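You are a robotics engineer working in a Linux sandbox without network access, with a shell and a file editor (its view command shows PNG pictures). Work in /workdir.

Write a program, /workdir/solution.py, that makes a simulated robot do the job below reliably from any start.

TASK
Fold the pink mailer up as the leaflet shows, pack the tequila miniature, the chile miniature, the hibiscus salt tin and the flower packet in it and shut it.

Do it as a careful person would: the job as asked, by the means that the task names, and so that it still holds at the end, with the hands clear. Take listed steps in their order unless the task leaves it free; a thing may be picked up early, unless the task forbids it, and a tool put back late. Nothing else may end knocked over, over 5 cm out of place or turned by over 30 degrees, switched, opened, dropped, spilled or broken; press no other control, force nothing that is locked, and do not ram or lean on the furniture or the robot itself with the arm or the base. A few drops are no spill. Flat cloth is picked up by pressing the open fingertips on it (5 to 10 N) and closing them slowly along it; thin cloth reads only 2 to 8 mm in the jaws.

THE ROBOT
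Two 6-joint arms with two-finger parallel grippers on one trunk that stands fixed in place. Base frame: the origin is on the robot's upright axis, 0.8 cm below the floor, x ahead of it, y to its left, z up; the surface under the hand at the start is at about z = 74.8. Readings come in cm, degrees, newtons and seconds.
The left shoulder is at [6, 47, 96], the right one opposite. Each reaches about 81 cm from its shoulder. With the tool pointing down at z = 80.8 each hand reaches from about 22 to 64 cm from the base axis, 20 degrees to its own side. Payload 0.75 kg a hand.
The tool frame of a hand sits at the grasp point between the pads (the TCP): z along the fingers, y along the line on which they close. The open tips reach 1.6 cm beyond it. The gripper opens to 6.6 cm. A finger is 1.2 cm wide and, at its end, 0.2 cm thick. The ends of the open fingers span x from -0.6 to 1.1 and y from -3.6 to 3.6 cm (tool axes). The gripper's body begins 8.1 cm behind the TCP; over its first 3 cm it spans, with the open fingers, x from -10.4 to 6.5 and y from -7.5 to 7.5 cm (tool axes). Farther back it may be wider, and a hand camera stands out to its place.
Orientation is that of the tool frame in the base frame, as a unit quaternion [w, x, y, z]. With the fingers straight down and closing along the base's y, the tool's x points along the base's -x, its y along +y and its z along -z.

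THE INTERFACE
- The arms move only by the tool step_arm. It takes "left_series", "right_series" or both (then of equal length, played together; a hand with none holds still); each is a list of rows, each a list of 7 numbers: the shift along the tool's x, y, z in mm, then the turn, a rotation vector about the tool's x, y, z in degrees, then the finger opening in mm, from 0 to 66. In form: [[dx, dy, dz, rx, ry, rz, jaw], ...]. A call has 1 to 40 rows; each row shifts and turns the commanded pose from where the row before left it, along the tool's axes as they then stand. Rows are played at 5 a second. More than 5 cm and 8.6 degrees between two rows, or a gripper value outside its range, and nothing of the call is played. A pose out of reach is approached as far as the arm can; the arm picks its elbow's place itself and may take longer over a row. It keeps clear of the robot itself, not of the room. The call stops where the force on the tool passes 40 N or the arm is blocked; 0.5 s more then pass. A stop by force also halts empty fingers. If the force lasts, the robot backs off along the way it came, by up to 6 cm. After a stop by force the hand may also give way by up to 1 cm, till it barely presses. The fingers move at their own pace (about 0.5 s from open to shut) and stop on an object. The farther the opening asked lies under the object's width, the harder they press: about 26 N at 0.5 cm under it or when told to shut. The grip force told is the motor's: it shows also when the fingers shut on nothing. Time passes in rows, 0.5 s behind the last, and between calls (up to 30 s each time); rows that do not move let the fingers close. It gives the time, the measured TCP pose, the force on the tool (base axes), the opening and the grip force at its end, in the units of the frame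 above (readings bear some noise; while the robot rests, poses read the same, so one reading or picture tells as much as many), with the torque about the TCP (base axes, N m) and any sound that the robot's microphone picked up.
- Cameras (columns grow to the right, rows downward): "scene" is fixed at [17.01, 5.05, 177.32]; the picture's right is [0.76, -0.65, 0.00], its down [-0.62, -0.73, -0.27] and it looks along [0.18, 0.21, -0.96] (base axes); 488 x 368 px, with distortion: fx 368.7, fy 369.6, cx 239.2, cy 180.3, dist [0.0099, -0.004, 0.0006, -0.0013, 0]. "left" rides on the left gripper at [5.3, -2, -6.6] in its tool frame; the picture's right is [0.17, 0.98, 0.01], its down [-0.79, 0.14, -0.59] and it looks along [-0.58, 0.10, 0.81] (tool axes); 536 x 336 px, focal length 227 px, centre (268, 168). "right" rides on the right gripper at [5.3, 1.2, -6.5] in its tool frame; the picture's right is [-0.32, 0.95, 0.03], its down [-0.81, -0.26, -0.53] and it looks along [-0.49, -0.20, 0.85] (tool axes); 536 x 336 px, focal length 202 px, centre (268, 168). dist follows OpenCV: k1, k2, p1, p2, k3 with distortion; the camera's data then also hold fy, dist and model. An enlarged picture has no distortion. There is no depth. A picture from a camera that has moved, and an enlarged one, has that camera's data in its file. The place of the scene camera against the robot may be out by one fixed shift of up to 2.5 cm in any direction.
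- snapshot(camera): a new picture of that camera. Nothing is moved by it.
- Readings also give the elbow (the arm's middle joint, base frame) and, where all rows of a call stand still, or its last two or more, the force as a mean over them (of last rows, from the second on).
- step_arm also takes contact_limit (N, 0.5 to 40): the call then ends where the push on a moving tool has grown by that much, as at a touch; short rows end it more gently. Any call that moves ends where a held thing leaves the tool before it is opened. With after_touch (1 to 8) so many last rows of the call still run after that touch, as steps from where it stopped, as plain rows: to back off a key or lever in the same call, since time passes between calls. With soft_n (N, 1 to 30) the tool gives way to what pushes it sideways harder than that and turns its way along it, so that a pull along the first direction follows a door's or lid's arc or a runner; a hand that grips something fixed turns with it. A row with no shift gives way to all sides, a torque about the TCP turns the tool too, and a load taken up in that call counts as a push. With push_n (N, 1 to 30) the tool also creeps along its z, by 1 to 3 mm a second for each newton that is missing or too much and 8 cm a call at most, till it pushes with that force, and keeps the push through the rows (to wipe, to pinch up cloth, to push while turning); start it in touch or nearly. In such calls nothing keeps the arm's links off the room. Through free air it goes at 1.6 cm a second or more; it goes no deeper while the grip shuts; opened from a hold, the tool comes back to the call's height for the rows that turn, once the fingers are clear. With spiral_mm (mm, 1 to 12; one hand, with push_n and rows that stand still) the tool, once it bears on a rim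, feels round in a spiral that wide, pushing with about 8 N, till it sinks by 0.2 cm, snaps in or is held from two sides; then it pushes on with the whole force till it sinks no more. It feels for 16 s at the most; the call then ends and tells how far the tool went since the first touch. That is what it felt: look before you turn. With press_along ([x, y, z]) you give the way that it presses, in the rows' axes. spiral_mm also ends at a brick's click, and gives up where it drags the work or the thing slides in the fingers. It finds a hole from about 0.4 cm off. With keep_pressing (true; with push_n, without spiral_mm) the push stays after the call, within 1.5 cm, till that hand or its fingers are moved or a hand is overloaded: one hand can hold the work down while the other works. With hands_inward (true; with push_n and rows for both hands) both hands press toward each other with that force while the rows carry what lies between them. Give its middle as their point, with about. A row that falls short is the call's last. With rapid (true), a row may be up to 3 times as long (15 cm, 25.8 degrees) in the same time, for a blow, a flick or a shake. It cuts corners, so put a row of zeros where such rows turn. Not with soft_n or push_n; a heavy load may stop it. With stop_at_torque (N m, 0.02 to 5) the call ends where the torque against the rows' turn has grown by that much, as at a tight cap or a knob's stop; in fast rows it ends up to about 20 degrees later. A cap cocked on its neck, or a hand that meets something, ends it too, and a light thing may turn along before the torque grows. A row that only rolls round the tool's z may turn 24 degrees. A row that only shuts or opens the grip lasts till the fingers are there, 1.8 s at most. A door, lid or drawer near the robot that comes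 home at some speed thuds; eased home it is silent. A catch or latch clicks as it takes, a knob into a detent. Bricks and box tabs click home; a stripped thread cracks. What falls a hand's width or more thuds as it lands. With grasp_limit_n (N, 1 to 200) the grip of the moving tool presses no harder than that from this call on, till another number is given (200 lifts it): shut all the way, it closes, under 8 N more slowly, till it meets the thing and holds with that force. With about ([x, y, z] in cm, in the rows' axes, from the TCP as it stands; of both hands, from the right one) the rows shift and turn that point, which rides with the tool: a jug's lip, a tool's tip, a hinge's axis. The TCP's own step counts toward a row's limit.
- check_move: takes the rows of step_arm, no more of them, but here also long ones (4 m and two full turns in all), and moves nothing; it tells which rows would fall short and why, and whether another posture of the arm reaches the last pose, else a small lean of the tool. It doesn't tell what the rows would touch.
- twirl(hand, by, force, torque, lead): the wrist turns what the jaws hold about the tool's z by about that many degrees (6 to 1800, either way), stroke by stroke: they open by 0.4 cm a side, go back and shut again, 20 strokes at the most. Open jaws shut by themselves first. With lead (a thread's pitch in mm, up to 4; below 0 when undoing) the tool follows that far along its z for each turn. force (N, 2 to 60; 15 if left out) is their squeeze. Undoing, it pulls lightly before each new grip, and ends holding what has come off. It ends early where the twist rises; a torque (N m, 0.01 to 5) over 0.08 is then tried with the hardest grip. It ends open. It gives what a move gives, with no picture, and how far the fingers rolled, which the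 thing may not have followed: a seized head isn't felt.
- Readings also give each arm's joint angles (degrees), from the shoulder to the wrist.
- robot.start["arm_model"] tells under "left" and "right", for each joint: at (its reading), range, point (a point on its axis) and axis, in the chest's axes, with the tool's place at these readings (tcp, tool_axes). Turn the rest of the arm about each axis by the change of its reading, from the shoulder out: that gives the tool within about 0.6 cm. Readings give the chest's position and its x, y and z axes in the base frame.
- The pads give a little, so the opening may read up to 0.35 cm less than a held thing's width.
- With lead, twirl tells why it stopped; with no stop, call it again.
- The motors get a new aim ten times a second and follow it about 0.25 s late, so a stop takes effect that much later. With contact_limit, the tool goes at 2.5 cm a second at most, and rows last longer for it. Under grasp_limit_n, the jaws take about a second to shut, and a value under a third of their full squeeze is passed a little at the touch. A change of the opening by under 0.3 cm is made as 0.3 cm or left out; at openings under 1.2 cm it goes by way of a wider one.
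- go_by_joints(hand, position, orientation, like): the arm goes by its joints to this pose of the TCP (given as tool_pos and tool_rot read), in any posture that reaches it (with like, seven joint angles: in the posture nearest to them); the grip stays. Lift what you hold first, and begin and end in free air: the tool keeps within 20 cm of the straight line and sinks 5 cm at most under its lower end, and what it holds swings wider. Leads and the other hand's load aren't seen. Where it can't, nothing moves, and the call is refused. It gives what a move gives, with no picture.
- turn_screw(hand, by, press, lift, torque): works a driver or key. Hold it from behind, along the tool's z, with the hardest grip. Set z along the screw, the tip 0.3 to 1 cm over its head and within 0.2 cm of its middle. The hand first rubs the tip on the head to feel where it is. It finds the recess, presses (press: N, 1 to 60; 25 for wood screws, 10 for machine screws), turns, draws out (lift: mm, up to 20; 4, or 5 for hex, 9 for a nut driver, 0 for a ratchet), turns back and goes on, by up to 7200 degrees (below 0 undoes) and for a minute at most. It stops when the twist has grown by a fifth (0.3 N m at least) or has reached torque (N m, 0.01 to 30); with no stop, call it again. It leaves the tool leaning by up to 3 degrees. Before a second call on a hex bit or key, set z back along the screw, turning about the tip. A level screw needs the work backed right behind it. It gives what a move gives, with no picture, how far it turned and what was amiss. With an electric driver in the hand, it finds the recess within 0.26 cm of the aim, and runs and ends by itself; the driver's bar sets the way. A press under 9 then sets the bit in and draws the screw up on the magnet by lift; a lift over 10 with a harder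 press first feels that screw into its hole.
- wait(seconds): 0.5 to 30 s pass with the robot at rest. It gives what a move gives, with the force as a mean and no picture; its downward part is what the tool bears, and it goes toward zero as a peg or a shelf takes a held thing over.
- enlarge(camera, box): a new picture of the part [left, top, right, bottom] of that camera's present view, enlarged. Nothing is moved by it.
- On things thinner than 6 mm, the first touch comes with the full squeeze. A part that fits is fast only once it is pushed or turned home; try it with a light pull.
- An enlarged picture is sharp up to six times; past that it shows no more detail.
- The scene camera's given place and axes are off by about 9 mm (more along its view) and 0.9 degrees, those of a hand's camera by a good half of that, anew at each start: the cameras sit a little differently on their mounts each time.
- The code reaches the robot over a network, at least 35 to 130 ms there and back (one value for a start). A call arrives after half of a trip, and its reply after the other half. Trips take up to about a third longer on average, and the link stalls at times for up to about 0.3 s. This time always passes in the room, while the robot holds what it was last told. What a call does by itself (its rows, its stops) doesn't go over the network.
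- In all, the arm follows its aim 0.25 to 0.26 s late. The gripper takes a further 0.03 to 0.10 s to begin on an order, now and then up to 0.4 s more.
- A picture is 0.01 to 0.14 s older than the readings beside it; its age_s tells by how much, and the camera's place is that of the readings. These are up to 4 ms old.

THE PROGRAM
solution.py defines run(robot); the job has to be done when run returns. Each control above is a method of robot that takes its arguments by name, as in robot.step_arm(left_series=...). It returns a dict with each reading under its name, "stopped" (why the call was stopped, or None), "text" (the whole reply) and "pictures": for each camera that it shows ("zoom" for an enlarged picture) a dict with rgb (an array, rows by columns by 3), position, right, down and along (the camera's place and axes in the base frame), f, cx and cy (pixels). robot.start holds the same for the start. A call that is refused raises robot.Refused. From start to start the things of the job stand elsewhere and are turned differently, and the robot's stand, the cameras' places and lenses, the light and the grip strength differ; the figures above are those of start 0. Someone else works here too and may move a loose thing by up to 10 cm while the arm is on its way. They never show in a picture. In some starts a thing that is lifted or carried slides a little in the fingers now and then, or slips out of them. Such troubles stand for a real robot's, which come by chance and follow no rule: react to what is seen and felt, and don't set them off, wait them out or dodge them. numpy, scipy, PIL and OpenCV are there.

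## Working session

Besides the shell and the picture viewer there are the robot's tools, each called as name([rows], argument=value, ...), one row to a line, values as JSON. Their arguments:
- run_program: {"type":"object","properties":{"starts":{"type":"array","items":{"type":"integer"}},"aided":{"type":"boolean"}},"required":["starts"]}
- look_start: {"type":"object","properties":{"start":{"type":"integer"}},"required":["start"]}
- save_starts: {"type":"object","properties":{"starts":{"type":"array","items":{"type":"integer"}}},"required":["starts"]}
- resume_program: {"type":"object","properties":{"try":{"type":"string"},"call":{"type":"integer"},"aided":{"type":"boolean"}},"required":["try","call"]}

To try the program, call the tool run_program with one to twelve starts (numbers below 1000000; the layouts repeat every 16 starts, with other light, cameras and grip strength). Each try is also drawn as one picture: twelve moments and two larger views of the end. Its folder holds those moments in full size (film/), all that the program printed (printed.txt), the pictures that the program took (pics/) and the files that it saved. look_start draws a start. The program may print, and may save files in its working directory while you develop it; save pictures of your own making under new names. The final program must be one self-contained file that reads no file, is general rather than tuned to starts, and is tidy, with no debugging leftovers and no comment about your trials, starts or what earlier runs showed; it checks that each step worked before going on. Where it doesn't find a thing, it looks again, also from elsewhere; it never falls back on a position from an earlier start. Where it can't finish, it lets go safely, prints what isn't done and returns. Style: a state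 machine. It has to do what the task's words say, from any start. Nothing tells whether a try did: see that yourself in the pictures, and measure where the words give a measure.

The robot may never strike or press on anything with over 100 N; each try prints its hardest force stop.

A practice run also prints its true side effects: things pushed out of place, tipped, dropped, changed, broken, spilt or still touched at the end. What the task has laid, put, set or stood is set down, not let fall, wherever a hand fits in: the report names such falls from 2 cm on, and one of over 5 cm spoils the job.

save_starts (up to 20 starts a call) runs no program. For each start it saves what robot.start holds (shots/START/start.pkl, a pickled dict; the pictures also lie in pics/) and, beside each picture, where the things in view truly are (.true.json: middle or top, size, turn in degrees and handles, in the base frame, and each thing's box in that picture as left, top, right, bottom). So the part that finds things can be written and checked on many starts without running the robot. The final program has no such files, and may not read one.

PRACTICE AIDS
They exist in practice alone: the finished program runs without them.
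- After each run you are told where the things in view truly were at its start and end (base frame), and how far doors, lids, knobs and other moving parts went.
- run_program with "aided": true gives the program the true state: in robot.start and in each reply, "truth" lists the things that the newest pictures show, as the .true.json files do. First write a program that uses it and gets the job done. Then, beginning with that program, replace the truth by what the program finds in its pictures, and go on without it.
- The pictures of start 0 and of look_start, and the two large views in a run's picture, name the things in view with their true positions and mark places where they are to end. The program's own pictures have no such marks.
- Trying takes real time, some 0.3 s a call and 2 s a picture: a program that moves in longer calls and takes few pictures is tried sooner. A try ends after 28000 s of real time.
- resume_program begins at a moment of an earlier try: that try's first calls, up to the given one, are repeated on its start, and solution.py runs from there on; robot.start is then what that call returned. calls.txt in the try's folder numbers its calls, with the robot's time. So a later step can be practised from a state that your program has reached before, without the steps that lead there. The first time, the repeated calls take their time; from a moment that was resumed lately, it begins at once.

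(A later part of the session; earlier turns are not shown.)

```bash
cd /workdir && ls && wc -l src/* && cat final.sh mk.sh && cat src/36_track.py
```

```text
__pycache__
dev
dry.py
dryall.sh
final.sh
mk.sh
old
out.sh
outs.sh
pics
runs
sheet.py
shots
so.sh
solution.py
src
start0
v
   175 src/10_geometry.py
   216 src/20_arms.py
   108 src/25_mailer.py
   194 src/30_blank.py
    85 src/31_view.py
    63 src/32_room.py
   101 src/34_items.py
   182 src/36_track.py
   209 src/40_hands.py
   122 src/42_sight.py
   183 src/44_porter.py
   644 src/50_job.py
  2282 total
#!/bin/bash
# builds the tidy file
cd /workdir; cat src/*.py | grep -vE '^\s*(note|keep)\(' > solution.py; python3 -m py_compile solution.py && python3 dev/lint.py solution.py; grep -nE 'note\(|keep\(' solution.py; wc -l solution.py
#!/bin/bash
# mk.sh experiment.py [run call]
cd /workdir; { cat src/*.py dev/hooks.py dev/common.py dev/$1; if [ -n "$2" ]; then echo "RESUME='$(ls -d /workdir/runs/$2 /workdir/runs/$2* 2>/dev/null | head -1)/ck_$3.pkl'"; else echo "RESUME=None"; fi; } > solution.py; python3 -m py_compile solution.py


# ---------------------------------------------------------------- following the mailer through its folds

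NAMES = list(PANELS)
PARENTS = np.array([NAMES.index(panel.parent or 'floor') for panel in PANELS.values()])
CARRIED_BY = np.linalg.matrix_power(np.eye(len(NAMES)) + np.eye(len(NAMES))[PARENTS], 3) > 0
VIEW_ERROR = (0.1, 0.1, 0.1, 0.3, 0.3, 0.3)    # of a calibrated camera's place and turn


def panel_borders():
    """Points on the cut edges and creases of the flat blank: place, outward normal, panel, and whether it is a crease."""
    borders = []
    for i, panel in enumerate(PANELS.values()):
        for point, normal in zip(*rim([panel.corners], 0.6)):
            crease = i > 0 and abs((point - panel.pivot) @ panel.way) < 0.01
            if crease or min(other.beside(point + 0.05 * normal) for other in PANELS.values() if other is not panel) > 0:
                borders.append((point - CARD / 2 * Z, normal, i, crease))
    return [np.array(column) for column in zip(*borders)]


BORDER, BORDER_NORMALS, BORDER_PANELS, CREASED = panel_borders()


def first_hits(box, origin, points):
    """The panel that each ray through a point meets first, or -1, and how far beyond the point that is."""
    start, local = box.local(origin[None]), box.local(points)
    level = np.where(start[..., 2] > 0, 0, -CARD)
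    reach = (level - start[..., 2]) / (local[..., 2] - start[..., 2] + 1e-9)
    hits = start + (local - start) * reach[..., None]
    reach[(reach < 0) | (np.array([panel.beside(p) for panel, p in zip(PANELS.values(), hits)]) > 0)] = np.inf
    return np.where(np.isinf(reach.min(0)), -1, reach.argmin(0)), (reach.min(0) - 1) * norm(points - origin, axis=1)


def visible_edges(view, box):
    """The border points that the view should show, their panels, the way across each in the picture, and what changes there.

    That is 0 where the pink ends, and 1 or -1 where it gets darker or lighter."""
    frames = np.array(list(box.frames.values()))
    upper = np.sign(box.local(view.origin[None])[:, 0, 2] + CARD / 2)
    facing = frames[:, :3, 2] * upper[:, None]
    own, parent, F = BORDER_PANELS, PARENTS[BORDER_PANELS], frames[BORDER_PANELS]
    points, outward = (np.einsum('nij,nj->ni', F[:, :3, :3], v) for v in (BORDER, BORDER_NORMALS))
    rays = points + F[:, :3, 3] - view.origin
    pixel = norm(rays, axis=1)[:, None] / view.picture['f']
    across = np.cross(np.cross(F[:, :3, 2], outward), rays)
    across *= (np.sign((across * outward).sum(1)) / norm(across, axis=1))[:, None]
    mitre = (facing[own] + facing[parent]) / np.maximum(1 + (facing[own] * facing[parent]).sum(1), 0.5)[:, None]
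    skin = np.where(CREASED[:, None], np.where((upper[own] == upper[parent])[:, None], mitre, across), facing[own])
    points = view.origin + rays + CARD / 2 * skin
    before, _ = first_hits(box, view.origin, points - 2 * pixel * across)
    behind, beyond = first_hits(box, view.origin, points + 2 * pixel * across)
    cut = ~CREASED & (-CARD * (facing[own] * across).sum(1) > 1.5 * pixel[:, 0])
    ends = (behind < 0) | (cut & (beyond > 0.2))
    shading = np.where(ends, 0, np.round(np.clip(facing[own, 2], 0, 1) - np.clip(facing[behind, 2], 0, 1)))
    kept = (before == own) & (beyond > -0.6) & (ends | (shading != 0)) & (apply(view.inverse, points)[:, 2] > 1.5)
    kept &= sample(view.clear, view.pixels(points)[None])[0] > 0
    return points[kept], own[kept], across[kept], shading[kept]


def edge_slopes(view, box, points, panels, across):
    """Where edge points show, their normals there, and how far they move along these with the mailer's pose, its folds and the view's errors."""
    at = view.pixels(points)
    lens = np.stack([view.pixels(points + 0.01 * axis) - at for axis in (X, Y, Z)], 2) / 0.01
    along = np.einsum('nij,nj->ni', lens, np.cross(across, points - view.origin))
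    normal = along[:, ::-1] * [1, -1] / norm(along, axis=1)[:, None]
    slope = np.einsum('ni,nij->nj', normal, lens)
    sign = np.sign((slope * across).sum(1))[:, None]

    def turning(axis, pivot):
        return np.radians(np.cross(axis, points - pivot) * slope).sum(1)

    middle = box.place[:3, 3]
    folds = [turning(box.frames[name][:3, :3] @ panel.axis, apply(box.frames[name], panel.pivot)) for name, panel in PANELS.items()]
    centre = view.origin if norm(view.origin - middle) < 60 else middle
    return at, sign * normal, sign * np.c_[slope[:, :2], turning(Z, middle), (np.transpose(folds) * CARRIED_BY[panels])[:, 1:]], \
        sign * np.c_[slope, np.transpose([turning(axis, centre) for axis in (X, Y, Z)])]


def edge_offsets(view, at, normal, shading, spread):
    """How far along their normals the edges are seen from where they are expected, and how sure that is."""
    ticks = np.arange(-15, 16) * np.maximum(spread / 4, 0.5)[:, None]
    probes = at[:, None] + ticks[..., None] * normal[:, None]
    rgb, tone = sample(view.image, probes), sample(view.tones, probes)
    red, inner, outer = rgb[..., 0] - rgb[..., 1], tone[:, :-7, 1], np.minimum(tone[:, 7:, 1], tone[:, 5:-2, 1])
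    ending = (-np.diff(red)[:, 3:-3] / (abs(red[:, :-7] - red[:, 7:]) + 5)
              * ramp(inner, 0.15, 0.45) * ramp(inner - outer, 0.06, 0.18) * ramp(outer, 0.6, 0.45) * ramp(tone[:, :-7, 0], -0.8, -0.5))
    dimming = -np.diff(tone[..., 0])[:, 3:-3] * 6 * ramp(np.minimum(inner, outer), 0.3, 0.42) * (shading * (spread < 8))[:, None]
    ticks = (ticks[:, 3:-4] + ticks[:, 4:-3]) / 2
    clear = sample(view.clear, probes[:, 4:-3])
    mass = np.maximum(np.where(shading[:, None] == 0, ending, dimming) - 0.02, 0) * clear * np.exp(-0.5 * (ticks / spread[:, None]) ** 2)
    total = mass.sum(1) + 1e-9
    return (mass * ticks).sum(1) / total, total ** 2 / (total ** 2 + 0.25 ** 2)


def fit_mailer(views, guess, doubt, expected, leeway):
    """Fit the mailer to the edges in the views, from a guess that may be off by doubt; its state should be within leeway of expected.

    Gives the merit of the fit, the share of its edges that were found, and the mailer."""
    spread, doubt = (np.r_[sizes, np.tile(VIEW_ERROR, len(views))] for sizes in (leeway, doubt))
    state, errors, doubt = guess.state, np.zeros((len(views), 6)), np.diag(doubt ** 2)
    for _ in range(9):
        box, found = guess.posed(state), [[0]]
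        strain = np.r_[wrap(expected - state), -errors.ravel()] / spread
        stiffness = 1 / (1 + strain ** 2 / 9)
        information, pull = np.diag(stiffness / spread ** 2), stiffness * strain / spread
        for i, view in enumerate(views):
            points, panels, across, shading = visible_edges(view, box)
            if len(points):
                at, normal, by_state, by_error = edge_slopes(view, box, points, panels, across)
                J = np.c_[by_state, np.kron(np.eye(len(views))[i], by_error)]
                noise = np.hypot(1, 0.05 * norm(by_error[:, :3], axis=1))
                unsure = np.sqrt(((J @ doubt) * J).sum(1) + noise ** 2)
                miss, trust = edge_offsets(view, at + normal * (by_error @ errors[i])[:, None], normal, shading, 1.5 * unsure)
                weight = trust / (2 * noise ** 2 + unsure ** 2)
                information += J.T * weight @ J
                pull += J.T @ (weight * miss)
                found.append(trust / (1 + (miss / noise / 1.5) ** 2))
        step = np.linalg.solve(information + 0.1 * inv(doubt), pull)
        state, errors = state + step[:len(state)], errors + step[len(state):].reshape(-1, 6)
        doubt = 0.35 * doubt + 0.65 * inv(information + inv(doubt))
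    found = np.concatenate(found)
    merit = (found - 0.35).sum() + 0.4 * sum(view.cover(box) for view in views) - np.minimum(9 * np.log1p(strain ** 2 / 9), 10).sum()
    return merit, found.mean(), guess.posed(state)


def calibrate_camera(picture, figure, tone, box):
    """The correction of a fixed camera's given pose, from its picture of the mailer."""
    def view_from(x):
        view = View(picture, given @ twist(x), *figure, tone)
        view.focus(box)
        return view

    def misses(x):
        seen = pixels(picture, apply(inv(given @ twist(x)), points))
        return np.r_[(((seen - at) * normal).sum(1) - miss) * trust / reach, x / [1.5, 1.5, 1.7, 0.6, 0.6, 0.6]]

    given, x = camera_pose(picture), np.zeros(6)
    view = view_from(x)
    shape = view.shadow(box).astype(np.float32)
    cover = cv2.matchTemplate(np.pad(view.signs, 80).astype(np.float32), 2 * shape - cv2.dilate(shape, np.ones((15, 15))), cv2.TM_CCORR)
    right, down = np.degrees((vec(*cv2.minMaxLoc(cover)[3]) - 80) / picture['f'])
    x[3:5] = down, -right
    for reach in (6, 5, 4, 3, 2, 2, 1.5, 1.5):
        view = view_from(x)
        points, panels, across, shading = visible_edges(view, box)
        if len(points):
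            at, normal, _, _ = edge_slopes(view, box, points, panels, across)
            miss, trust = edge_offsets(view, at, normal, shading, np.full(len(at), reach))
            x = least_squares(misses, x, loss='soft_l1').x
    return given @ twist(x) @ inv(given)


def search_mailer(views, box):
    """The mailer moved to where its faces best cover what is pink."""
    flat = lattice(np.arange(-22, 23, 2.2), np.arange(-11, 29, 2.2), 0).reshape(-1, 3)
    points = np.vstack([apply(inv(box.place) @ box.frames[name], flat[panel.beside(flat) < 0]) for name, panel in PANELS.items()])
    shifts = lattice(*[np.arange(-15, 16.0)] * 2, 0).reshape(-1, 1, 3)

    def best(turn):
        place = box.place @ flat_pose(0, 0, 0, turn)
        cover = sum(sample(view.signs, view.pixels(apply(place, points) + shifts)).sum(1) for view in views)
        return cover.max(), turn, shifted(place, shifts[cover.argmax(), 0])

    return box.moved(max(map(best, range(-60, 61, 5)))[2])


def track_mailer(views, box, leeway):
    """The best of several fits: from where the mailer should be, from where it seems to be, and from all angles of its loose creases."""
    def best(fits, guesses, most):
        return max(fits + [fit_mailer(views, guess, np.minimum(leeway, most), box.state, leeway) for guess in guesses], key=lambda fit: fit[0])

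    for view in views:
        view.focus(box)
    near = np.r_[0.2, 0.2, 0.6, np.full(len(NAMES) - 1, 4)]
    fit = best([best([], [box], near)], [box], 99)
    if fit[1] < 0.5:
        fit = best([fit], [search_mailer(views, box)], 99)
    for name, play in sorted(zip(NAMES[1:], leeway[3:]), key=lambda crease: -crease[1]):
        if play > (1 if fit[1] < 0.4 else 5):
            fit = best([fit], [fit[2].bent({name: angle}) for angle in range(0, 150, 12)], near)
    return fit
```

```bash
cd /workdir && cat src/50_job.py
```

```text
# ---------------------------------------------------------------- the job

ROUGH_LEVEL = 74.6    # of the work, until the cameras have measured it


class Job(Porter):
    """The state machine: each state does one step, checks it and names the next."""

    def __init__(self, robot):
        super().__init__(robot)
        self.items, self.room, self.rng = things(), Room(), np.random.default_rng(0)
        self.tone = {}            # of the table, by camera
        self.locked = []          # creases that the tabs hold square
        self.worker = self.right  # the hand whose side is being folded
        self.on_its_way = None    # the item being packed, and how the box looked without it

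    def choose_spots(self):
        """Where the mailer lies while its front and back walls are raised, while its sides are folded, and while it is packed."""
        end = self.room.right + 34 * sin(self.room.turn)
        self.wall_spot, self.side_spot, self.pack_spot = (
            flat_pose(x, y, self.table + CARD, yaw) for x, y, yaw in ((35, 8, -12), (35, np.clip(end + 35.5, 8.5, 12.5), -90), (36.5, 6, -90)))

    def blank_way(self):
        """Poses of the flat blank on its way to its spot, between the trunk and the leaflet."""
        middle, end, way = pose(5.5 * Y), self.wall_spot, []
        for T in glide(self.box.place @ middle, end @ middle, yaw_between(self.box.place, end), 25)[1:]:
            T = T @ inv(middle)
            T = shifted(T, max(0, 10 - apply(T, RIM)[:, 0].min()) * X)
            way.append(max((shifted(T, -back * X) for back in np.arange(0, 6, 0.25)), key=lambda S: min(1, self.room.distances(apply(S, RIM)).min())))
        return way

    def busy_points(self):
        """Points of the table that the mailer or the hands will pass over."""
        A, B = self.wall_spot, self.side_spot
        flaps = RIM[abs(RIM[:, 1]) < 7]
        points = [apply(T, RIM[::2]) for T in self.blank_way()] + [apply(T, flaps) for T in glide(A, B, yaw_between(A, B))]
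        points.append(apply(A, lattice((-3, 0, 3), (-15, -13, 31, 33), 0).reshape(-1, 3)))
        points.append(apply(B, lattice(np.r_[-33:-22:2, 23:34:2], (-5, -2.5, 0, 2), 0).reshape(-1, 3)))
        return np.vstack(points) - CARD * Z

    def haul(self, arm, way, lift=0, press=0):
        G = inv(self.box.place) @ arm.aim
        self.move(arm, *[shifted(T, lift * Z) @ G for T in way], step=1.2, turn=4, push=-press * Z)
        self.box = self.box.moved(way[-1])
        self.look(slack=2)

    def raise_edge(self, arm, panel, edge, height, bend, *scoop):
        """Scoop a panel until its edge stays so high that a fingertip fits under it."""
        crease, length, azimuth, roll, angle, force, lift = scoop
        for elevation, jaw, more in ((82, 3, 0), (85, 3, 1), (80, 0, 1), (88, 3, 2), (82, 3, 3), (None, 0, 0)):
            if self.box.point(panel, *edge)[2] > height:
                return
            if elevation:
                self.scoop(arm, crease, length, (azimuth, elevation, roll), jaw, angle, force + more, lift)
                self.look(bend)
        raise Trouble('the %s does not come up' % panel)

    def expect(self, low, high, *names):
        for name in names:
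            if not low <= self.box.angles[name] <= high:
                raise Trouble('the %s stands at %.0f degrees' % (name, self.box.angles[name]))

    # -------- getting ready

    def calibrate(self):
        """Find the blank and use it to calibrate both arms and all three cameras."""
        self.play({arm: arm.swing(REST[arm.hand]) for arm in self.arms})
        scene = self.picture('scene')
        blank, shots = search_blank(scene, camera_pose(scene), ROUGH_LEVEL), []
        for arm in self.arms:
            self.box, self.table = Mailer(blank), blank[2, 3] - CARD
            own = self.study_blank(arm)
            shots += own
            blank = calibrate_arms(self.arms, shots, blank)
            self.tone[arm.hand] = table_tone([view[2:4] for view in sightings(own, blank, False)])
        self.box, self.table, self.scene_fix = Mailer(blank), blank[2, 3] - CARD, pose()
        scene = self.scene_picture(apply(blank, 1.1 * RIM))
        self.tone['scene'] = table_tone([(scene, inv(camera_pose(scene)) @ search_blank(scene, camera_pose(scene), blank[2, 3], blank))])
        self.scene_fix = calibrate_camera(scene, self.figure(), self.tone['scene'], self.box)
        return 'explore'

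    def explore(self):
        views = self.look_round()
        self.room = map_room(views, self.box)
        note('room', self.room.turn, self.room.near, self.room.right, self.room.left, self.room.low[2, 0], self.room.high[2, 0])
        self.choose_spots()
        self.locate(views)
        self.look()
        return 'clear'

    def clear(self):
        """Set aside the items that lie where the mailer will be folded, or that would be hard to take later."""
        self.locate()
        busy = self.busy_points()
        for item in sorted(self.items, key=lambda item: -item.place[0, 3]):
            if item.distances(busy).min() < 1.1 or self.room_to_pack(item, item.place) < 0.5:
                self.set_aside(item, busy)
                return 'clear'
        return 'place'

    def leave_slot(self):
        """Rock the left fingertips out of the slot while the right hand holds the blank down beside it."""
        left, right = self.arms
        self.relax(left)
        T = left.aim
        if left.opening < 0.7 and not right.duty:
            holds = [(x, y, 0, azimuth - heading(self.box.place[:3, 0]), elevation, 0, 3)
                     for x in range(-5, 8) for y in (-4.5, -3, -1) for azimuth in (35, 55, 75) for elevation in (55, 42)]
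            x, y, _, *attitude, jaw = max(holds, key=lambda key: 9 * min(4.6, self.ease(right, self.place_of(right, key)))
                                          - norm((self.place_of(right, key) - T)[:2, 3]))
            note('  hold', x, y, attitude, self.ease(right, self.place_of(right, (x, y, 0, *attitude, jaw))))
            self.hold(right, x, y, attitude, 22, jaw)
        away = np.sign((right.aim @ pose(-11 * Z) - T)[:3, 3] @ T[:3, 0])
        for _ in range(3):
            self.grip(left, 0)
            self.move(left, *[shifted(T, up * Z) @ pose(R=rot(Y * away * lean)) for up, lean in ((0.3, 22), (0.6, 0), (1, 22), (1.6, 10))], turn=4)
            self.grip(left, 1.3)
            note('  out', left.opening, self.tip_of(left))
            if left.opening > 0.9:
                break
        else:
            raise Trouble('the fingertips stick in the slot')
        self.park(left)
        if right.duty:
            self.let_go(right)

    def place(self):
        """Slide the blank to its spot by the fingertips, spread in one of its slots."""
        left, right = self.arms
        end, way = self.wall_spot, self.blank_way()
        if right.duty:
            self.let_go(right)
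        if close(self.box.place, end, 1.2, 4):
            return 'lift_lid'

        def reach(key):
            G = inv(self.box.place) @ self.place_of(left, key)
            q, count, ease = left.solve(shifted(self.box.place @ G, 2 * Z)), 0, 1
            for T in [] if q is None else way:
                q, miss = left.chain.ik(T @ G, q)
                gaps = self.gaps(left, q, 0)
                room = min(gaps['room'].min() / 5, gaps['own arm'].min() / 5, (q[2] - 25) / 40, (160 - abs(q[5])) / 30)
                if miss > 0.05 or room < 0.1:
                    break
                count, ease = count + 1, min(ease, room)
            return count, ease

        self.park(right)
        x, y, _, *attitude, _ = key = max(((x, y, 0, 0, 90, roll, 0) for x in (9.2, -9.2) for y in (3.1, -3.1) for roll in (90, -90)), key=reach)
        note('slot', key, reach(key))
        way = way[:max(1, reach(key)[0])]
        self.go(left, (x, y, 2, *attitude, 0))
        start, drift = self.box.place, 0
        for aside in (0, 0, -0.1, 0.1, -0.2, 0.2, 0, -0.3, 0.3):
            self.look()
            if not close(self.box.place, start, 2.5, 8):
                self.park(left)
                return 'clear'
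            at = (x + aside - drift, y)
            self.trace(left, (*at, 0.9, *attitude, 0), (*at, 0.4, *attitude, 0), step=0.4)
            self.settle(left)
            self.trace(left, *[(*at, z, *attitude, 0, 0, 0, -force) for z, force in ((0.2, 0), (-0.15, 2), (-0.15, 5))], step=0.3)
            self.grip(left, 1.3)
            note('  tap', left.opening, self.tip_of(left))
            if left.opening < 0.7:
                break
            drift += 0.6 * (self.tip_of(left)[0] - x - aside)
            self.let_go(left, 1)
        else:
            raise Trouble('the fingertips miss the slot')
        for leg in np.array_split(way, math.ceil(len(way) / 8)) + [way[-1:]]:
            if left.opening < 0.7 and not close(self.box.place, way[-1], 0.5, 1.5):
                self.haul(left, leg, press=2)
                note('  hauled', left.opening, self.tip_of(left))
        self.leave_slot()
        self.look()
        return 'place'

    # -------- front and back walls

    def raise_tuck_flap(self):
        self.raise_edge(self.left, 'tuck flap', (0, 29.2), 1.2, {'lid': 7}, (-1, 11.98), 17.22, 270, 90, 35, 11, 0)

    def lift_lid(self):
        if not self.right.duty:
            self.hold(self.right, 2, -1, (85, 55, 0))
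        self.look()
        self.raise_tuck_flap()
        self.let_go(self.right)
        return 'front_wall'

    @staticmethod
    def front_key(angle, force=0, press=0):
        return (*behind((0, -5.9), 90, 6.18, 4.8, angle, 69, 0.6), 90, np.interp(angle, (70, 135), (50, 32)), 0, 6,
                0, force * sin(angle), force * cos(angle) - press)

    def front_wall(self):
        """Bend the front wall well past upright and keep it there, which also holds the blank."""
        left, right = self.arms
        self.go(right, (3, -14, 4, 90, 80, 90, 3))
        if not left.duty:
            self.hold(left, -2, -0.5, (285, 48, 0), 22, brace=5)
        self.look()
        self.raise_edge(right, 'front wall', (3, -12.08), 1.5, {'front wall': 20}, (3, -5.9), 6.18, 90, 90, 55, 16, 4)
        rest = self.box.angles['front wall']
        keys = np.array([self.front_key(a, min(4, (a - rest) / 6)) for a in span(max(rest, 19), 135, 10)])
        self.go(right, offset(keys[0], 0, -1.2, 1))
        self.trace(right, offset(keys[0], 0, -1.2, 0), *keys, self.front_key(136, 5, 9))
        self.look({'front wall': 135})
        self.expect(115, 180, 'front wall')
        self.let_go(left)
        self.trace(left, (-1, 4, 6, 285, 48, 0, 6))
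        self.trace(right, self.front_key(136, 5, 9), self.front_key(148, 6, 9), step=0.3)
        right.stay()
        self.look({'front wall': 143, 'left front ear': -5, 'right front ear': -5})
        return 'back_wall'

    def back_wall(self):
        """Swing the lid over by its end, then bend the back wall well past upright."""
        left, right = self.arms

        def far(angle, radius=None):
            radius = radius or np.interp(angle, (0, 8, 20), (22.2, 21.8, 21))
            return 0, 5.9 + radius * cos(angle), 0.1 + radius * sin(angle), 265, np.interp(angle, (0, 12, 90, 180), (50, 25, 25, 55)), 90, 0

        def near(angle, force=0):
            return (0, 5.9 + 8.6 * cos(angle), 8.6 * sin(angle), 265, np.interp(angle, (50, 90, 160), (20, 25, 55)), 90, 0,
                    0, -force * sin(angle), force * cos(angle))

        if self.box.angles['back wall'] < 28:
            self.raise_tuck_flap()
            self.go(left, (0, 30.8, 3, 265, 55, 90, 0))
            self.look()
            self.trace(left, far(0, 24.2), far(0))
            self.trace(left, *[far(a) for a in span(0, 115, 4)], *[far(a) for a in span(115, 40, 8)], step=2)
            self.look({'back wall': 39, 'lid': 13})
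            self.expect(28, 180, 'back wall')
        rest = self.box.angles['back wall'] - 7
        self.go(left, near(rest))
        self.trace(left, *[near(a, min(2.5, (a - rest) / 20)) for a in span(rest, 120)])
        self.trace(left, *[near(a, 3) for a in span(120, 138)], near(139, 5), step=0.6)
        self.wait(20)
        self.trace(left, *[near(a) for a in span(139, 70)])
        self.look({'back wall': 82, 'lid': -3})
        self.expect(68, 110, 'back wall')
        self.trace(right, *[self.front_key(a) for a in span(148, 65, 12)])
        right.duty = None
        self.look({'front wall': 86, 'left front ear': 0, 'right front ear': 0})
        self.park()
        return 'turn'

    def turn(self):
        """Take the mailer by its front wall to where both hands reach its sides."""
        left = self.left
        end = self.side_spot
        self.look()
        if close(self.box.place, end, 1.5, 5):
            return 'front_ear'
        _, y, z = self.box.point('front wall', 0, -9, -CARD / 2)
        self.pinch(left, self.place_of(left, (3, y, z, 90, self.box.angles['front wall'], -90, 0)), 3)
        self.look()
        for leg in np.array_split(glide(self.box.place, end, yaw_between(self.box.place, end)), 2):
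            self.haul(left, leg, lift=0.1)
        self.unpinch(left)
        return 'turn'

    # -------- ears and side walls: first the right ones, then the left ones, while the other hand holds the mailer

    def names(self, *parts):
        return [self.worker.hand + ' ' + part for part in parts]

    def fold_ear(self, part, way, azimuths, elevation):
        """Bend an ear well past square, so that it stays inside."""
        name, = self.names(part)
        wall = self.box.point(PANELS[name].parent, 0, 9 * way, -CARD / 2)[1]

        def key(angle, force=0):
            off = np.interp(angle, (0, 60), (0.7, 0.3))
            return (9.5 + 4 * cos(angle) + off * sin(angle), wall - way * (4 * sin(angle) - off * cos(angle)), 3,
                    np.interp(angle, (0, 70, 135), azimuths), elevation, 0, 0, -force * sin(angle), -way * force * cos(angle), 0)

        self.go(self.worker, offset(key(-18), 3, 0, 1))
        self.trace(self.worker, *[key(a, np.clip(a / 60, 0, 2)) for a in span(-18, 138, 12)])
        self.wait(15)
        self.trace(self.worker, key(138), key(110), offset(key(80), 3.5, 0, 0))
        self.look({name: 88})
        self.expect(60, 120, name)

    def steady(self):
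        """Have the idle hand hold the mailer: the right one by the finished side, the left one by the back wall.

        That is held leaning out a little, or the side wall's top would land on it."""
        left, right = self.arms
        if self.worker is right and not left.duty:
            self.pinch(left, self.place_of(left, (7.5, 7, 4.2, 181.3, 32, 2.4, 0)), 6)
            self.trace(left, (7.5, 6.2, 4.2, 181.3, 32, 2.4, 0, 0, 0, -8))
            left.stay()
            self.look(held={'back wall': 88.5})
        if self.worker is left and not right.duty:
            self.anchor(right, self.side_key(9.5, 3))
            if left.duty:
                self.unpinch(left)
                self.trace(left, (19, 5.9, 10, 180, 32, 0, 3))
< truncated lines 306-337 >
... lay the inner wall over them."""
        arm, key = self.worker, self.side_key
        outer, top, inner = self.names('outer wall', 'wall top', 'inner wall')

        def under(angle):
            radius = np.interp(angle, (0, 24), (11.2, 10.3))
            return key(9.87 + radius * cos(angle), arm.ground + 0.05 + radius * sin(angle), np.interp(angle, (0, 20), (55, 45)), 0)

        self.steady()
        if self.box.angles[outer] < 20:
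            self.raise_edge(arm, inner, (arm.side * 22.7, 0), 1.45, {top: 8, inner: 8}, (16.1, 0), 6.6, 180, -90 * arm.side, 58, 11, 0)
            self.go(arm, key(24.4, 2, 78, 0), -1)
            self.trace(arm, key(24.2, arm.ground + 0.15, 78, 0), finger=-1, step=0.5)
            self.settle(arm)
            self.trace(arm, key(24.2, arm.ground + 0.15, 78, 0), key(22.7, arm.ground + 0.1, 61, 0), *[under(a) for a in span(0, 52)], finger=-1)
            self.look({outer: 33, top: 25, inner: 25})
            self.expect(20, 90, outer)
            self.trace(arm, under(52), key(14, 7.8, 60, -35), finger=-1)
        else:
            self.go(arm, key(18, 7.8, 60, -35), -1)
        over_top = [key(x, z, 76, -85, 6.6, force) for x, z, force in ((8.6, 7.1, 0), (8.1, 6.4, 7), (8.1, 5.9, 13), (8.1, 5.9, 13))]
        self.trace(arm, key(14, 7.8, 60, -35), key(10, 7.4, 76, -75, 6.6), *over_top, finger=-1, step=0.6)
        note('  iron', self.tip_of(arm, -1), arm.force)
        self.trace(arm, key(8, 7.1, 76, -85, 6.6), key(6, 6.9, 76, jaw=6.6), self.roll_key(0), finger=-1)
        self.look({outer: 90}, {top: 72, inner: 18, **dict.fromkeys(self.names('front ear', 'back ear'), 90)})
        self.expect(75, 100, outer)
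        return 'roll_side'

    def roll_side(self):
        """Squeeze the inner wall against the outer one and draw it down until both tabs click into their slots."""
        arm, key = self.worker, self.side_key
        outer, top, inner = self.names('outer wall', 'wall top', 'inner wall')
        self.trace(arm, *[self.roll_key(a) for a in span(0, 72)], finger=-1)
        self.heard = ''
        for squeeze in (7, 5, 9, 4) * 2:
            self.trace(arm, *[self.roll_key(a) for a in span(72, 90)], finger=-1)
            self.grip(arm, 0)
            note('  wall', arm.opening, self.tip_of(arm))
            if arm.opening < 0.4 or self.tip_of(arm)[2] > 3.5:
                raise Trouble('the fingers have missed the ' + inner)
            if arm.opening > 1.3:
                self.trace(arm, key(9.6, 1.8), key(9.8, 1.8, 80), key(9.6, 1.8))
                note('  tilt', arm.opening, self.tip_of(arm))
            shut = arm.opening < 1.3
            if shut:
                self.grip(arm, 0, grasp_limit_n=squeeze)
                self.trace(arm, key(9.6, 1.3, force=6), key(9.6, 0.8, force=7 + squeeze), step=0.1)
                note('  drag', arm.opening, self.tip_of(arm))
            self.relax(arm)
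            self.grip(arm, 2.6, grasp_limit_n=200)
            if self.heard.count('click') > 1:
                break
        if not shut:
            raise Trouble('the %s does not go down' % inner)
        self.trace(arm, key(9.5, 2, jaw=3), key(9.5, 8, jaw=3))
        self.look({outer: 90}, {top: 86, inner: 93, 'front wall': 89, 'back wall': 90})
        self.expect(78, 102, outer)
        self.trace(arm, key(9.3, 8), key(9.3, 6.6))
        self.settle(arm)
        self.trace(arm, key(9.3, 6.3, force=3), key(9.3, 6.1, force=8), key(9.3, 6.1, force=8), key(9.3, 6.1, force=15))
        self.let_go(arm, 3)
        note('  clicks', self.heard.count('click'))
        if self.heard.count('click') < 2:
            self.look({outer: 90, inner: 93})
            if abs(self.box.point(inner, arm.side * 22.7, 0)[0] * arm.side - 9.5) > 1:
                raise Trouble('the tabs of the %s are not home' % inner)
        self.locked += [name for name in OPEN_BOX if not name.startswith(self.other(arm).hand)]
        self.box = self.box.bent({name: OPEN_BOX[name] for name in self.locked})
        self.worker = self.left
        return 'front_ear' if arm is self.right else 'shift_box'

    def shift_box(self):
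        self.steady()
        self.park(self.left)
        self.right.duty = None
        self.haul(self.right, [self.pack_spot], lift=0.1)
        self.unpinch(self.right)
        self.park()
        self.look()
        return 'pack'

    # -------- packing

    def claim_fallen(self):
        """An item that was lost on its way is in the box if the inside of that has changed since it was picked up."""
        if self.on_its_way:
            self.park()
            (item, before), self.on_its_way = self.on_its_way, None
            changed = INSIDE[norm(self.contents() - before, axis=1) > 0.15]
            note('changed', len(changed))
            if len(changed) > 40:
                item.place, item.loose, item.stack = self.box.place @ pose(changed.mean(0)), False, np.sign(changed[:, 0].mean())

    def pack(self):
        """Each hand stacks the items of its side in its half of the box."""
        self.claim_fallen()
        self.locate()
        item = next((item for item in self.items if item.stack is None), None)
        if item is None:
            self.park()
            self.look()
            return 'wings'
        arm = self.arm_for(item)
        self.park(self.other(arm))
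        room, G = self.best_grasp(arm, item, item.place, PACKING_LEANS)
        note('pack', item.name, untwist(item.place)[[0, 1, 5]], room)
        if room < 0.3:
            self.set_aside(item, apply(self.box.place, lattice(np.arange(-16, 17, 2), np.arange(-16, 17, 2), -CARD).reshape(-1, 3)))
            return 'pack'
        level = sum(other.HEIGHT for other in self.items if other.stack == arm.side)
        yaw = 90 - heading(G[:3, 0])
        G = self.take_up(arm, item, G)

        def at(x, y, z):
            return self.box.place @ flat_pose(arm.side * x, y, z, yaw)

        rows = self.ferry(arm, item, G, at(17.5, -3, -CARD), [at(16, -3, 5), at(13, -3, 7.2), at(4, -2, 7.2), at(3.1, -0.8, 6.6), at(3.1, 0.1, level + 0.8)])
        self.on_its_way = item, self.contents()
        self.set_down(arm, item, G, rows, at(3.1, 0.1, level), arm.opening + 0.7)
        item.stack, self.on_its_way = arm.side, None
        self.move(arm, shifted(arm.aim, self.box.place[:3, :3] @ (0, -2, 9 - level)))
        self.look()
        return 'pack'

    # -------- the lid

    def wings(self):
        """Twist both wings square and lower the lid until they are inside the walls."""
        def grip(arm, lid, wing):
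            name = arm.hand + ' lid wing'
            return self.on_panel(arm, name, {'lid': lid, name: wing}, (12.3, 19.2, -0.15), (-sin(12), -cos(12), 0), (cos(12), -sin(12), 0))

        def check_grips():
            note('  wings', [arm.opening for arm in self.arms])
            if min(arm.opening for arm in self.arms) < 0.08:
                raise Trouble('a wing is not between the fingers')

        lid, names = self.box.angles['lid'], [hand + ' lid wing' for hand in HANDS]
        rest = {arm: self.box.angles[name] for arm, name in zip(self.arms, names)}
        if lid > 35 and min(rest.values()) > 80:
            return 'tuck'
        for arm in self.arms:
            self.travel(arm, grip(arm, lid, rest[arm]) @ pose(-5 * Z), 4)
        self.play({arm: arm.line([grip(arm, lid, rest[arm])]) for arm in self.arms})
        self.play({arm: [(arm.goal, 0, FREE)] * 2 for arm in self.arms})
        check_grips()
        self.look()
        marks = {arm: [*np.linspace((lid, rest[arm]), (10, 94), 17), *np.linspace((14, 94), (46, 94), 9), (48, 90)] for arm in self.arms}
        self.play({arm: arm.line([grip(arm, *mark) for mark in marks[arm]], 0, 3, 8, push=-1.5 * Z) for arm in self.arms})
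        check_grips()
        self.look(held={'lid': 48, **dict.fromkeys(names, 90)})
        return 'tuck'

    def leave_wing(self, arm):
        if arm.jaw == 0 and arm.opening > 0.08:
            self.unpinch(arm, 1.3, 3.5)
            self.move(arm, shifted(arm.aim, self.box.place[:3, :3] @ (8 * arm.side, 0, 3)))

    def hold_hinge(self):
        """The right hand holds the box down by the lid's hinge."""
        def key(z, force=0):
            return 3.5, 5, z, 180, 50, 0, 0, -0.1 * force, -0.2 * force, -force

        if not self.right.duty:
            self.go(self.right, key(9))
            self.trace(self.right, key(7.2))
            self.settle(self.right)
            self.trace(self.right, key(6.6, 3), key(6.5, 7), key(6.5, 13))
            self.right.stay()
            self.look()

    def tuck(self):
        """Crease the tuck flap."""
        left, right = self.arms

        def grip(lid, flap):
            return self.on_panel(left, 'tuck flap', {'lid': lid, 'tuck flap': flap}, (6.6, 26.6, -0.15), -X, Y)

        self.leave_wing(left)
        self.look()
        lid = self.box.angles['lid']
        self.pinch(left, grip(lid, self.box.angles['tuck flap']), 4)
        self.leave_wing(right)
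        self.move(left, *[grip(a, 0) for a in span(lid, 66)], step=1.5)
        self.look(held={'lid': 63, 'tuck flap': 4})
        self.hold_hinge()
        self.move(left, *[grip(np.interp(a, (0, 40, 100), (66, 56, 52)), a) for a in span(0, 100)], step=1.5)
        self.wait(10)
        self.grip(left, 1)
        self.move(left, grip(52, 92), grip(52, 75), grip(52, 75) @ pose(-5 * Z))
        self.look({'lid': 54, 'tuck flap': 55})
        self.expect(35, 120, 'tuck flap')
        return 'lead_in'

    def lid_key(self, lid, force, elevation=72, jaw=5.6, out=0):
        """The rear fingertip on the lid."""
        return (*self.box.bent({'lid': lid}).point('lid', 0, 20.4, -0.5 - out), 100, elevation, -90, jaw, 0, 0, -force)

    def lead_in(self):
        """Pinch the tuck flap to the lid, lead it in behind the front wall and keep the lid from springing up."""
        def key(lid, angle, out, force, jaw, press):
            point = self.box.bent({'lid': lid, 'tuck flap': angle}).point('tuck flap', 0, 27, -0.5 - out)
            return (*point, 100, 55, -90, jaw, 0, -force * cos(lid + angle), -force * sin(lid + angle) - press)

        self.hold_hinge()
        rest = self.box.angles['lid'], self.box.angles['tuck flap']
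        marks = [(*rest, 0, 1, 6.4, 0), (55, 113, 0, 5, 6.4, 0), (55, 113, 0, 4, 3.7, 0), (62, 113, 0, 3, 3.7, 4), (69, 108, 0, 2, 3.7, 4)]
        self.go(self.left, key(*rest, 2, 0, 6.4, 0), 1)
        for a, b in zip(marks, marks[1:]):
            self.trace(self.left, *[key(*mark) for mark in np.linspace(a, b, 6)], finger=1, step=0.5)
        self.trace(self.left, self.lid_key(73, 4, 55, 3.7), self.lid_key(76, 4), finger=-1)
        self.look({'tuck flap': 101}, {'lid': 74})
        if not self.tucked_in():
            raise Trouble('the tuck flap is not behind the front wall')
        self.left.stay()
        return 'shut'

    def tucked_in(self):
        """Whether the flap reaches below the front wall's top, bent further than it stays by itself."""
        return self.box.point('tuck flap', 0, 29.2)[2] < 6 and self.box.angles['tuck flap'] > 82

    def shut(self):
        """Press the lid home, and look at it from the side."""
        left, right = self.arms
        if not self.tucked_in():
            return 'wings'
        self.hold_hinge()
        lid = min(85, self.box.angles['lid'])
        if not left.duty:
            self.go(left, self.lid_key(lid, 0, out=2), -1)
        self.trace(left, *[self.lid_key(a, 4) for a in span(lid + 2, 90, 3)], self.lid_key(90, 8), self.lid_key(91, 15), finger=-1)
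        self.wait(10)
        note('  pressed', self.tip_of(left, -1))
        self.let_go(right)
        self.let_go(left, 4)
        self.box = self.box.bent({'lid': 90, 'tuck flap': 90})
        self.park(right)
        self.go(left, (16, -3, 10, 180, 32, 15, 6.6))
        self.look({'lid': 90})
        self.park(left)
        self.expect(83, 130, 'lid')
        return 'done'

    # -------- running and recovering

    RETRY_FROM = {'roll_side': 'raise_side', 'tuck': 'wings', 'lead_in': 'shut'}
    BENDS = {'lift_lid': 'lid$', 'front_wall': 'front wall', 'back_wall': 'front wall|back wall|lid$', 'turn': 'front wall',
             'front_ear': 'front', 'back_ear': 'back', 'raise_side': 'outer|top|inner', 'roll_side': 'outer|top|inner',
             'wings': 'lid', 'tuck': 'lid$|tuck', 'lead_in': 'lid$|tuck', 'shut': 'lid$|tuck'}

    def withdraw(self, arm):
        """Let go of whatever the hand has and take it out of the way."""
        self.relax(arm)
        if arm is self.load:
            self.unload(arm)
        if arm is self.left and arm.jaw > arm.opening + 0.4 and arm.opening < 0.7:
            return self.leave_slot()
        self.grip(arm, 0 if arm.opening < 0.08 else min(6.6, arm.opening + 1.2), grasp_limit_n=200)
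        for back in (5, 2.5):
            q, miss = arm.chain.ik(arm.aim @ pose(-back * Z), arm.goal)
            if miss < 0.3:
                self.play({arm: arm.swing(q)})
                break

    def recover(self, state, for_good):
        """Get the hands clear, but for one that steadies the mailer, and look at it afresh."""
        for arm in sorted(self.arms, key=lambda arm: not arm.duty):
            if arm.duty and not for_good:
                self.play({arm: [arm.duty] * 2})
            elif not arm.parked:
                self.withdraw(arm)
        if 'scene' in self.tone:
            creases = [name for name in PANELS if re.search(self.BENDS.get(state, '^$'), name)]
            with contextlib.suppress(Trouble):
                self.look({name: self.box.angles[name] for name in creases}, slack=2)
            self.park(*[arm for arm in self.arms if not arm.duty])
            self.look({name: self.box.angles[name] for name in creases}, slack=2)

    def work(self, state='calibrate'):
        troubles = []
        for _ in range(90):
            try:
                state = getattr(self, state)()
                keep(self, state)
            except Exception as trouble:
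                print('%s: %s' % (state, trouble))
                note('TROUBLE', state, trouble if isinstance(trouble, Trouble) else traceback.format_exc())
                troubles.append(state)
                if troubles.count(state) > (9 if state in ('clear', 'pack') else 3):
                    break
                self.try_to_recover(state, False)
                state = self.RETRY_FROM.get(state, state)
            if state == 'done':
                return
        self.try_to_recover(state, True)
        print('Not done: the step "%s" and those after it.' % state)

    def try_to_recover(self, state, for_good):
        for _ in range(3):
            try:
                return self.recover(state, for_good)
            except Exception as trouble:
                print('recovering: %s' % trouble)
                note('TROUBLE recovering', trouble if isinstance(trouble, Trouble) else traceback.format_exc())


def run(robot):
    Job(robot).work()
```

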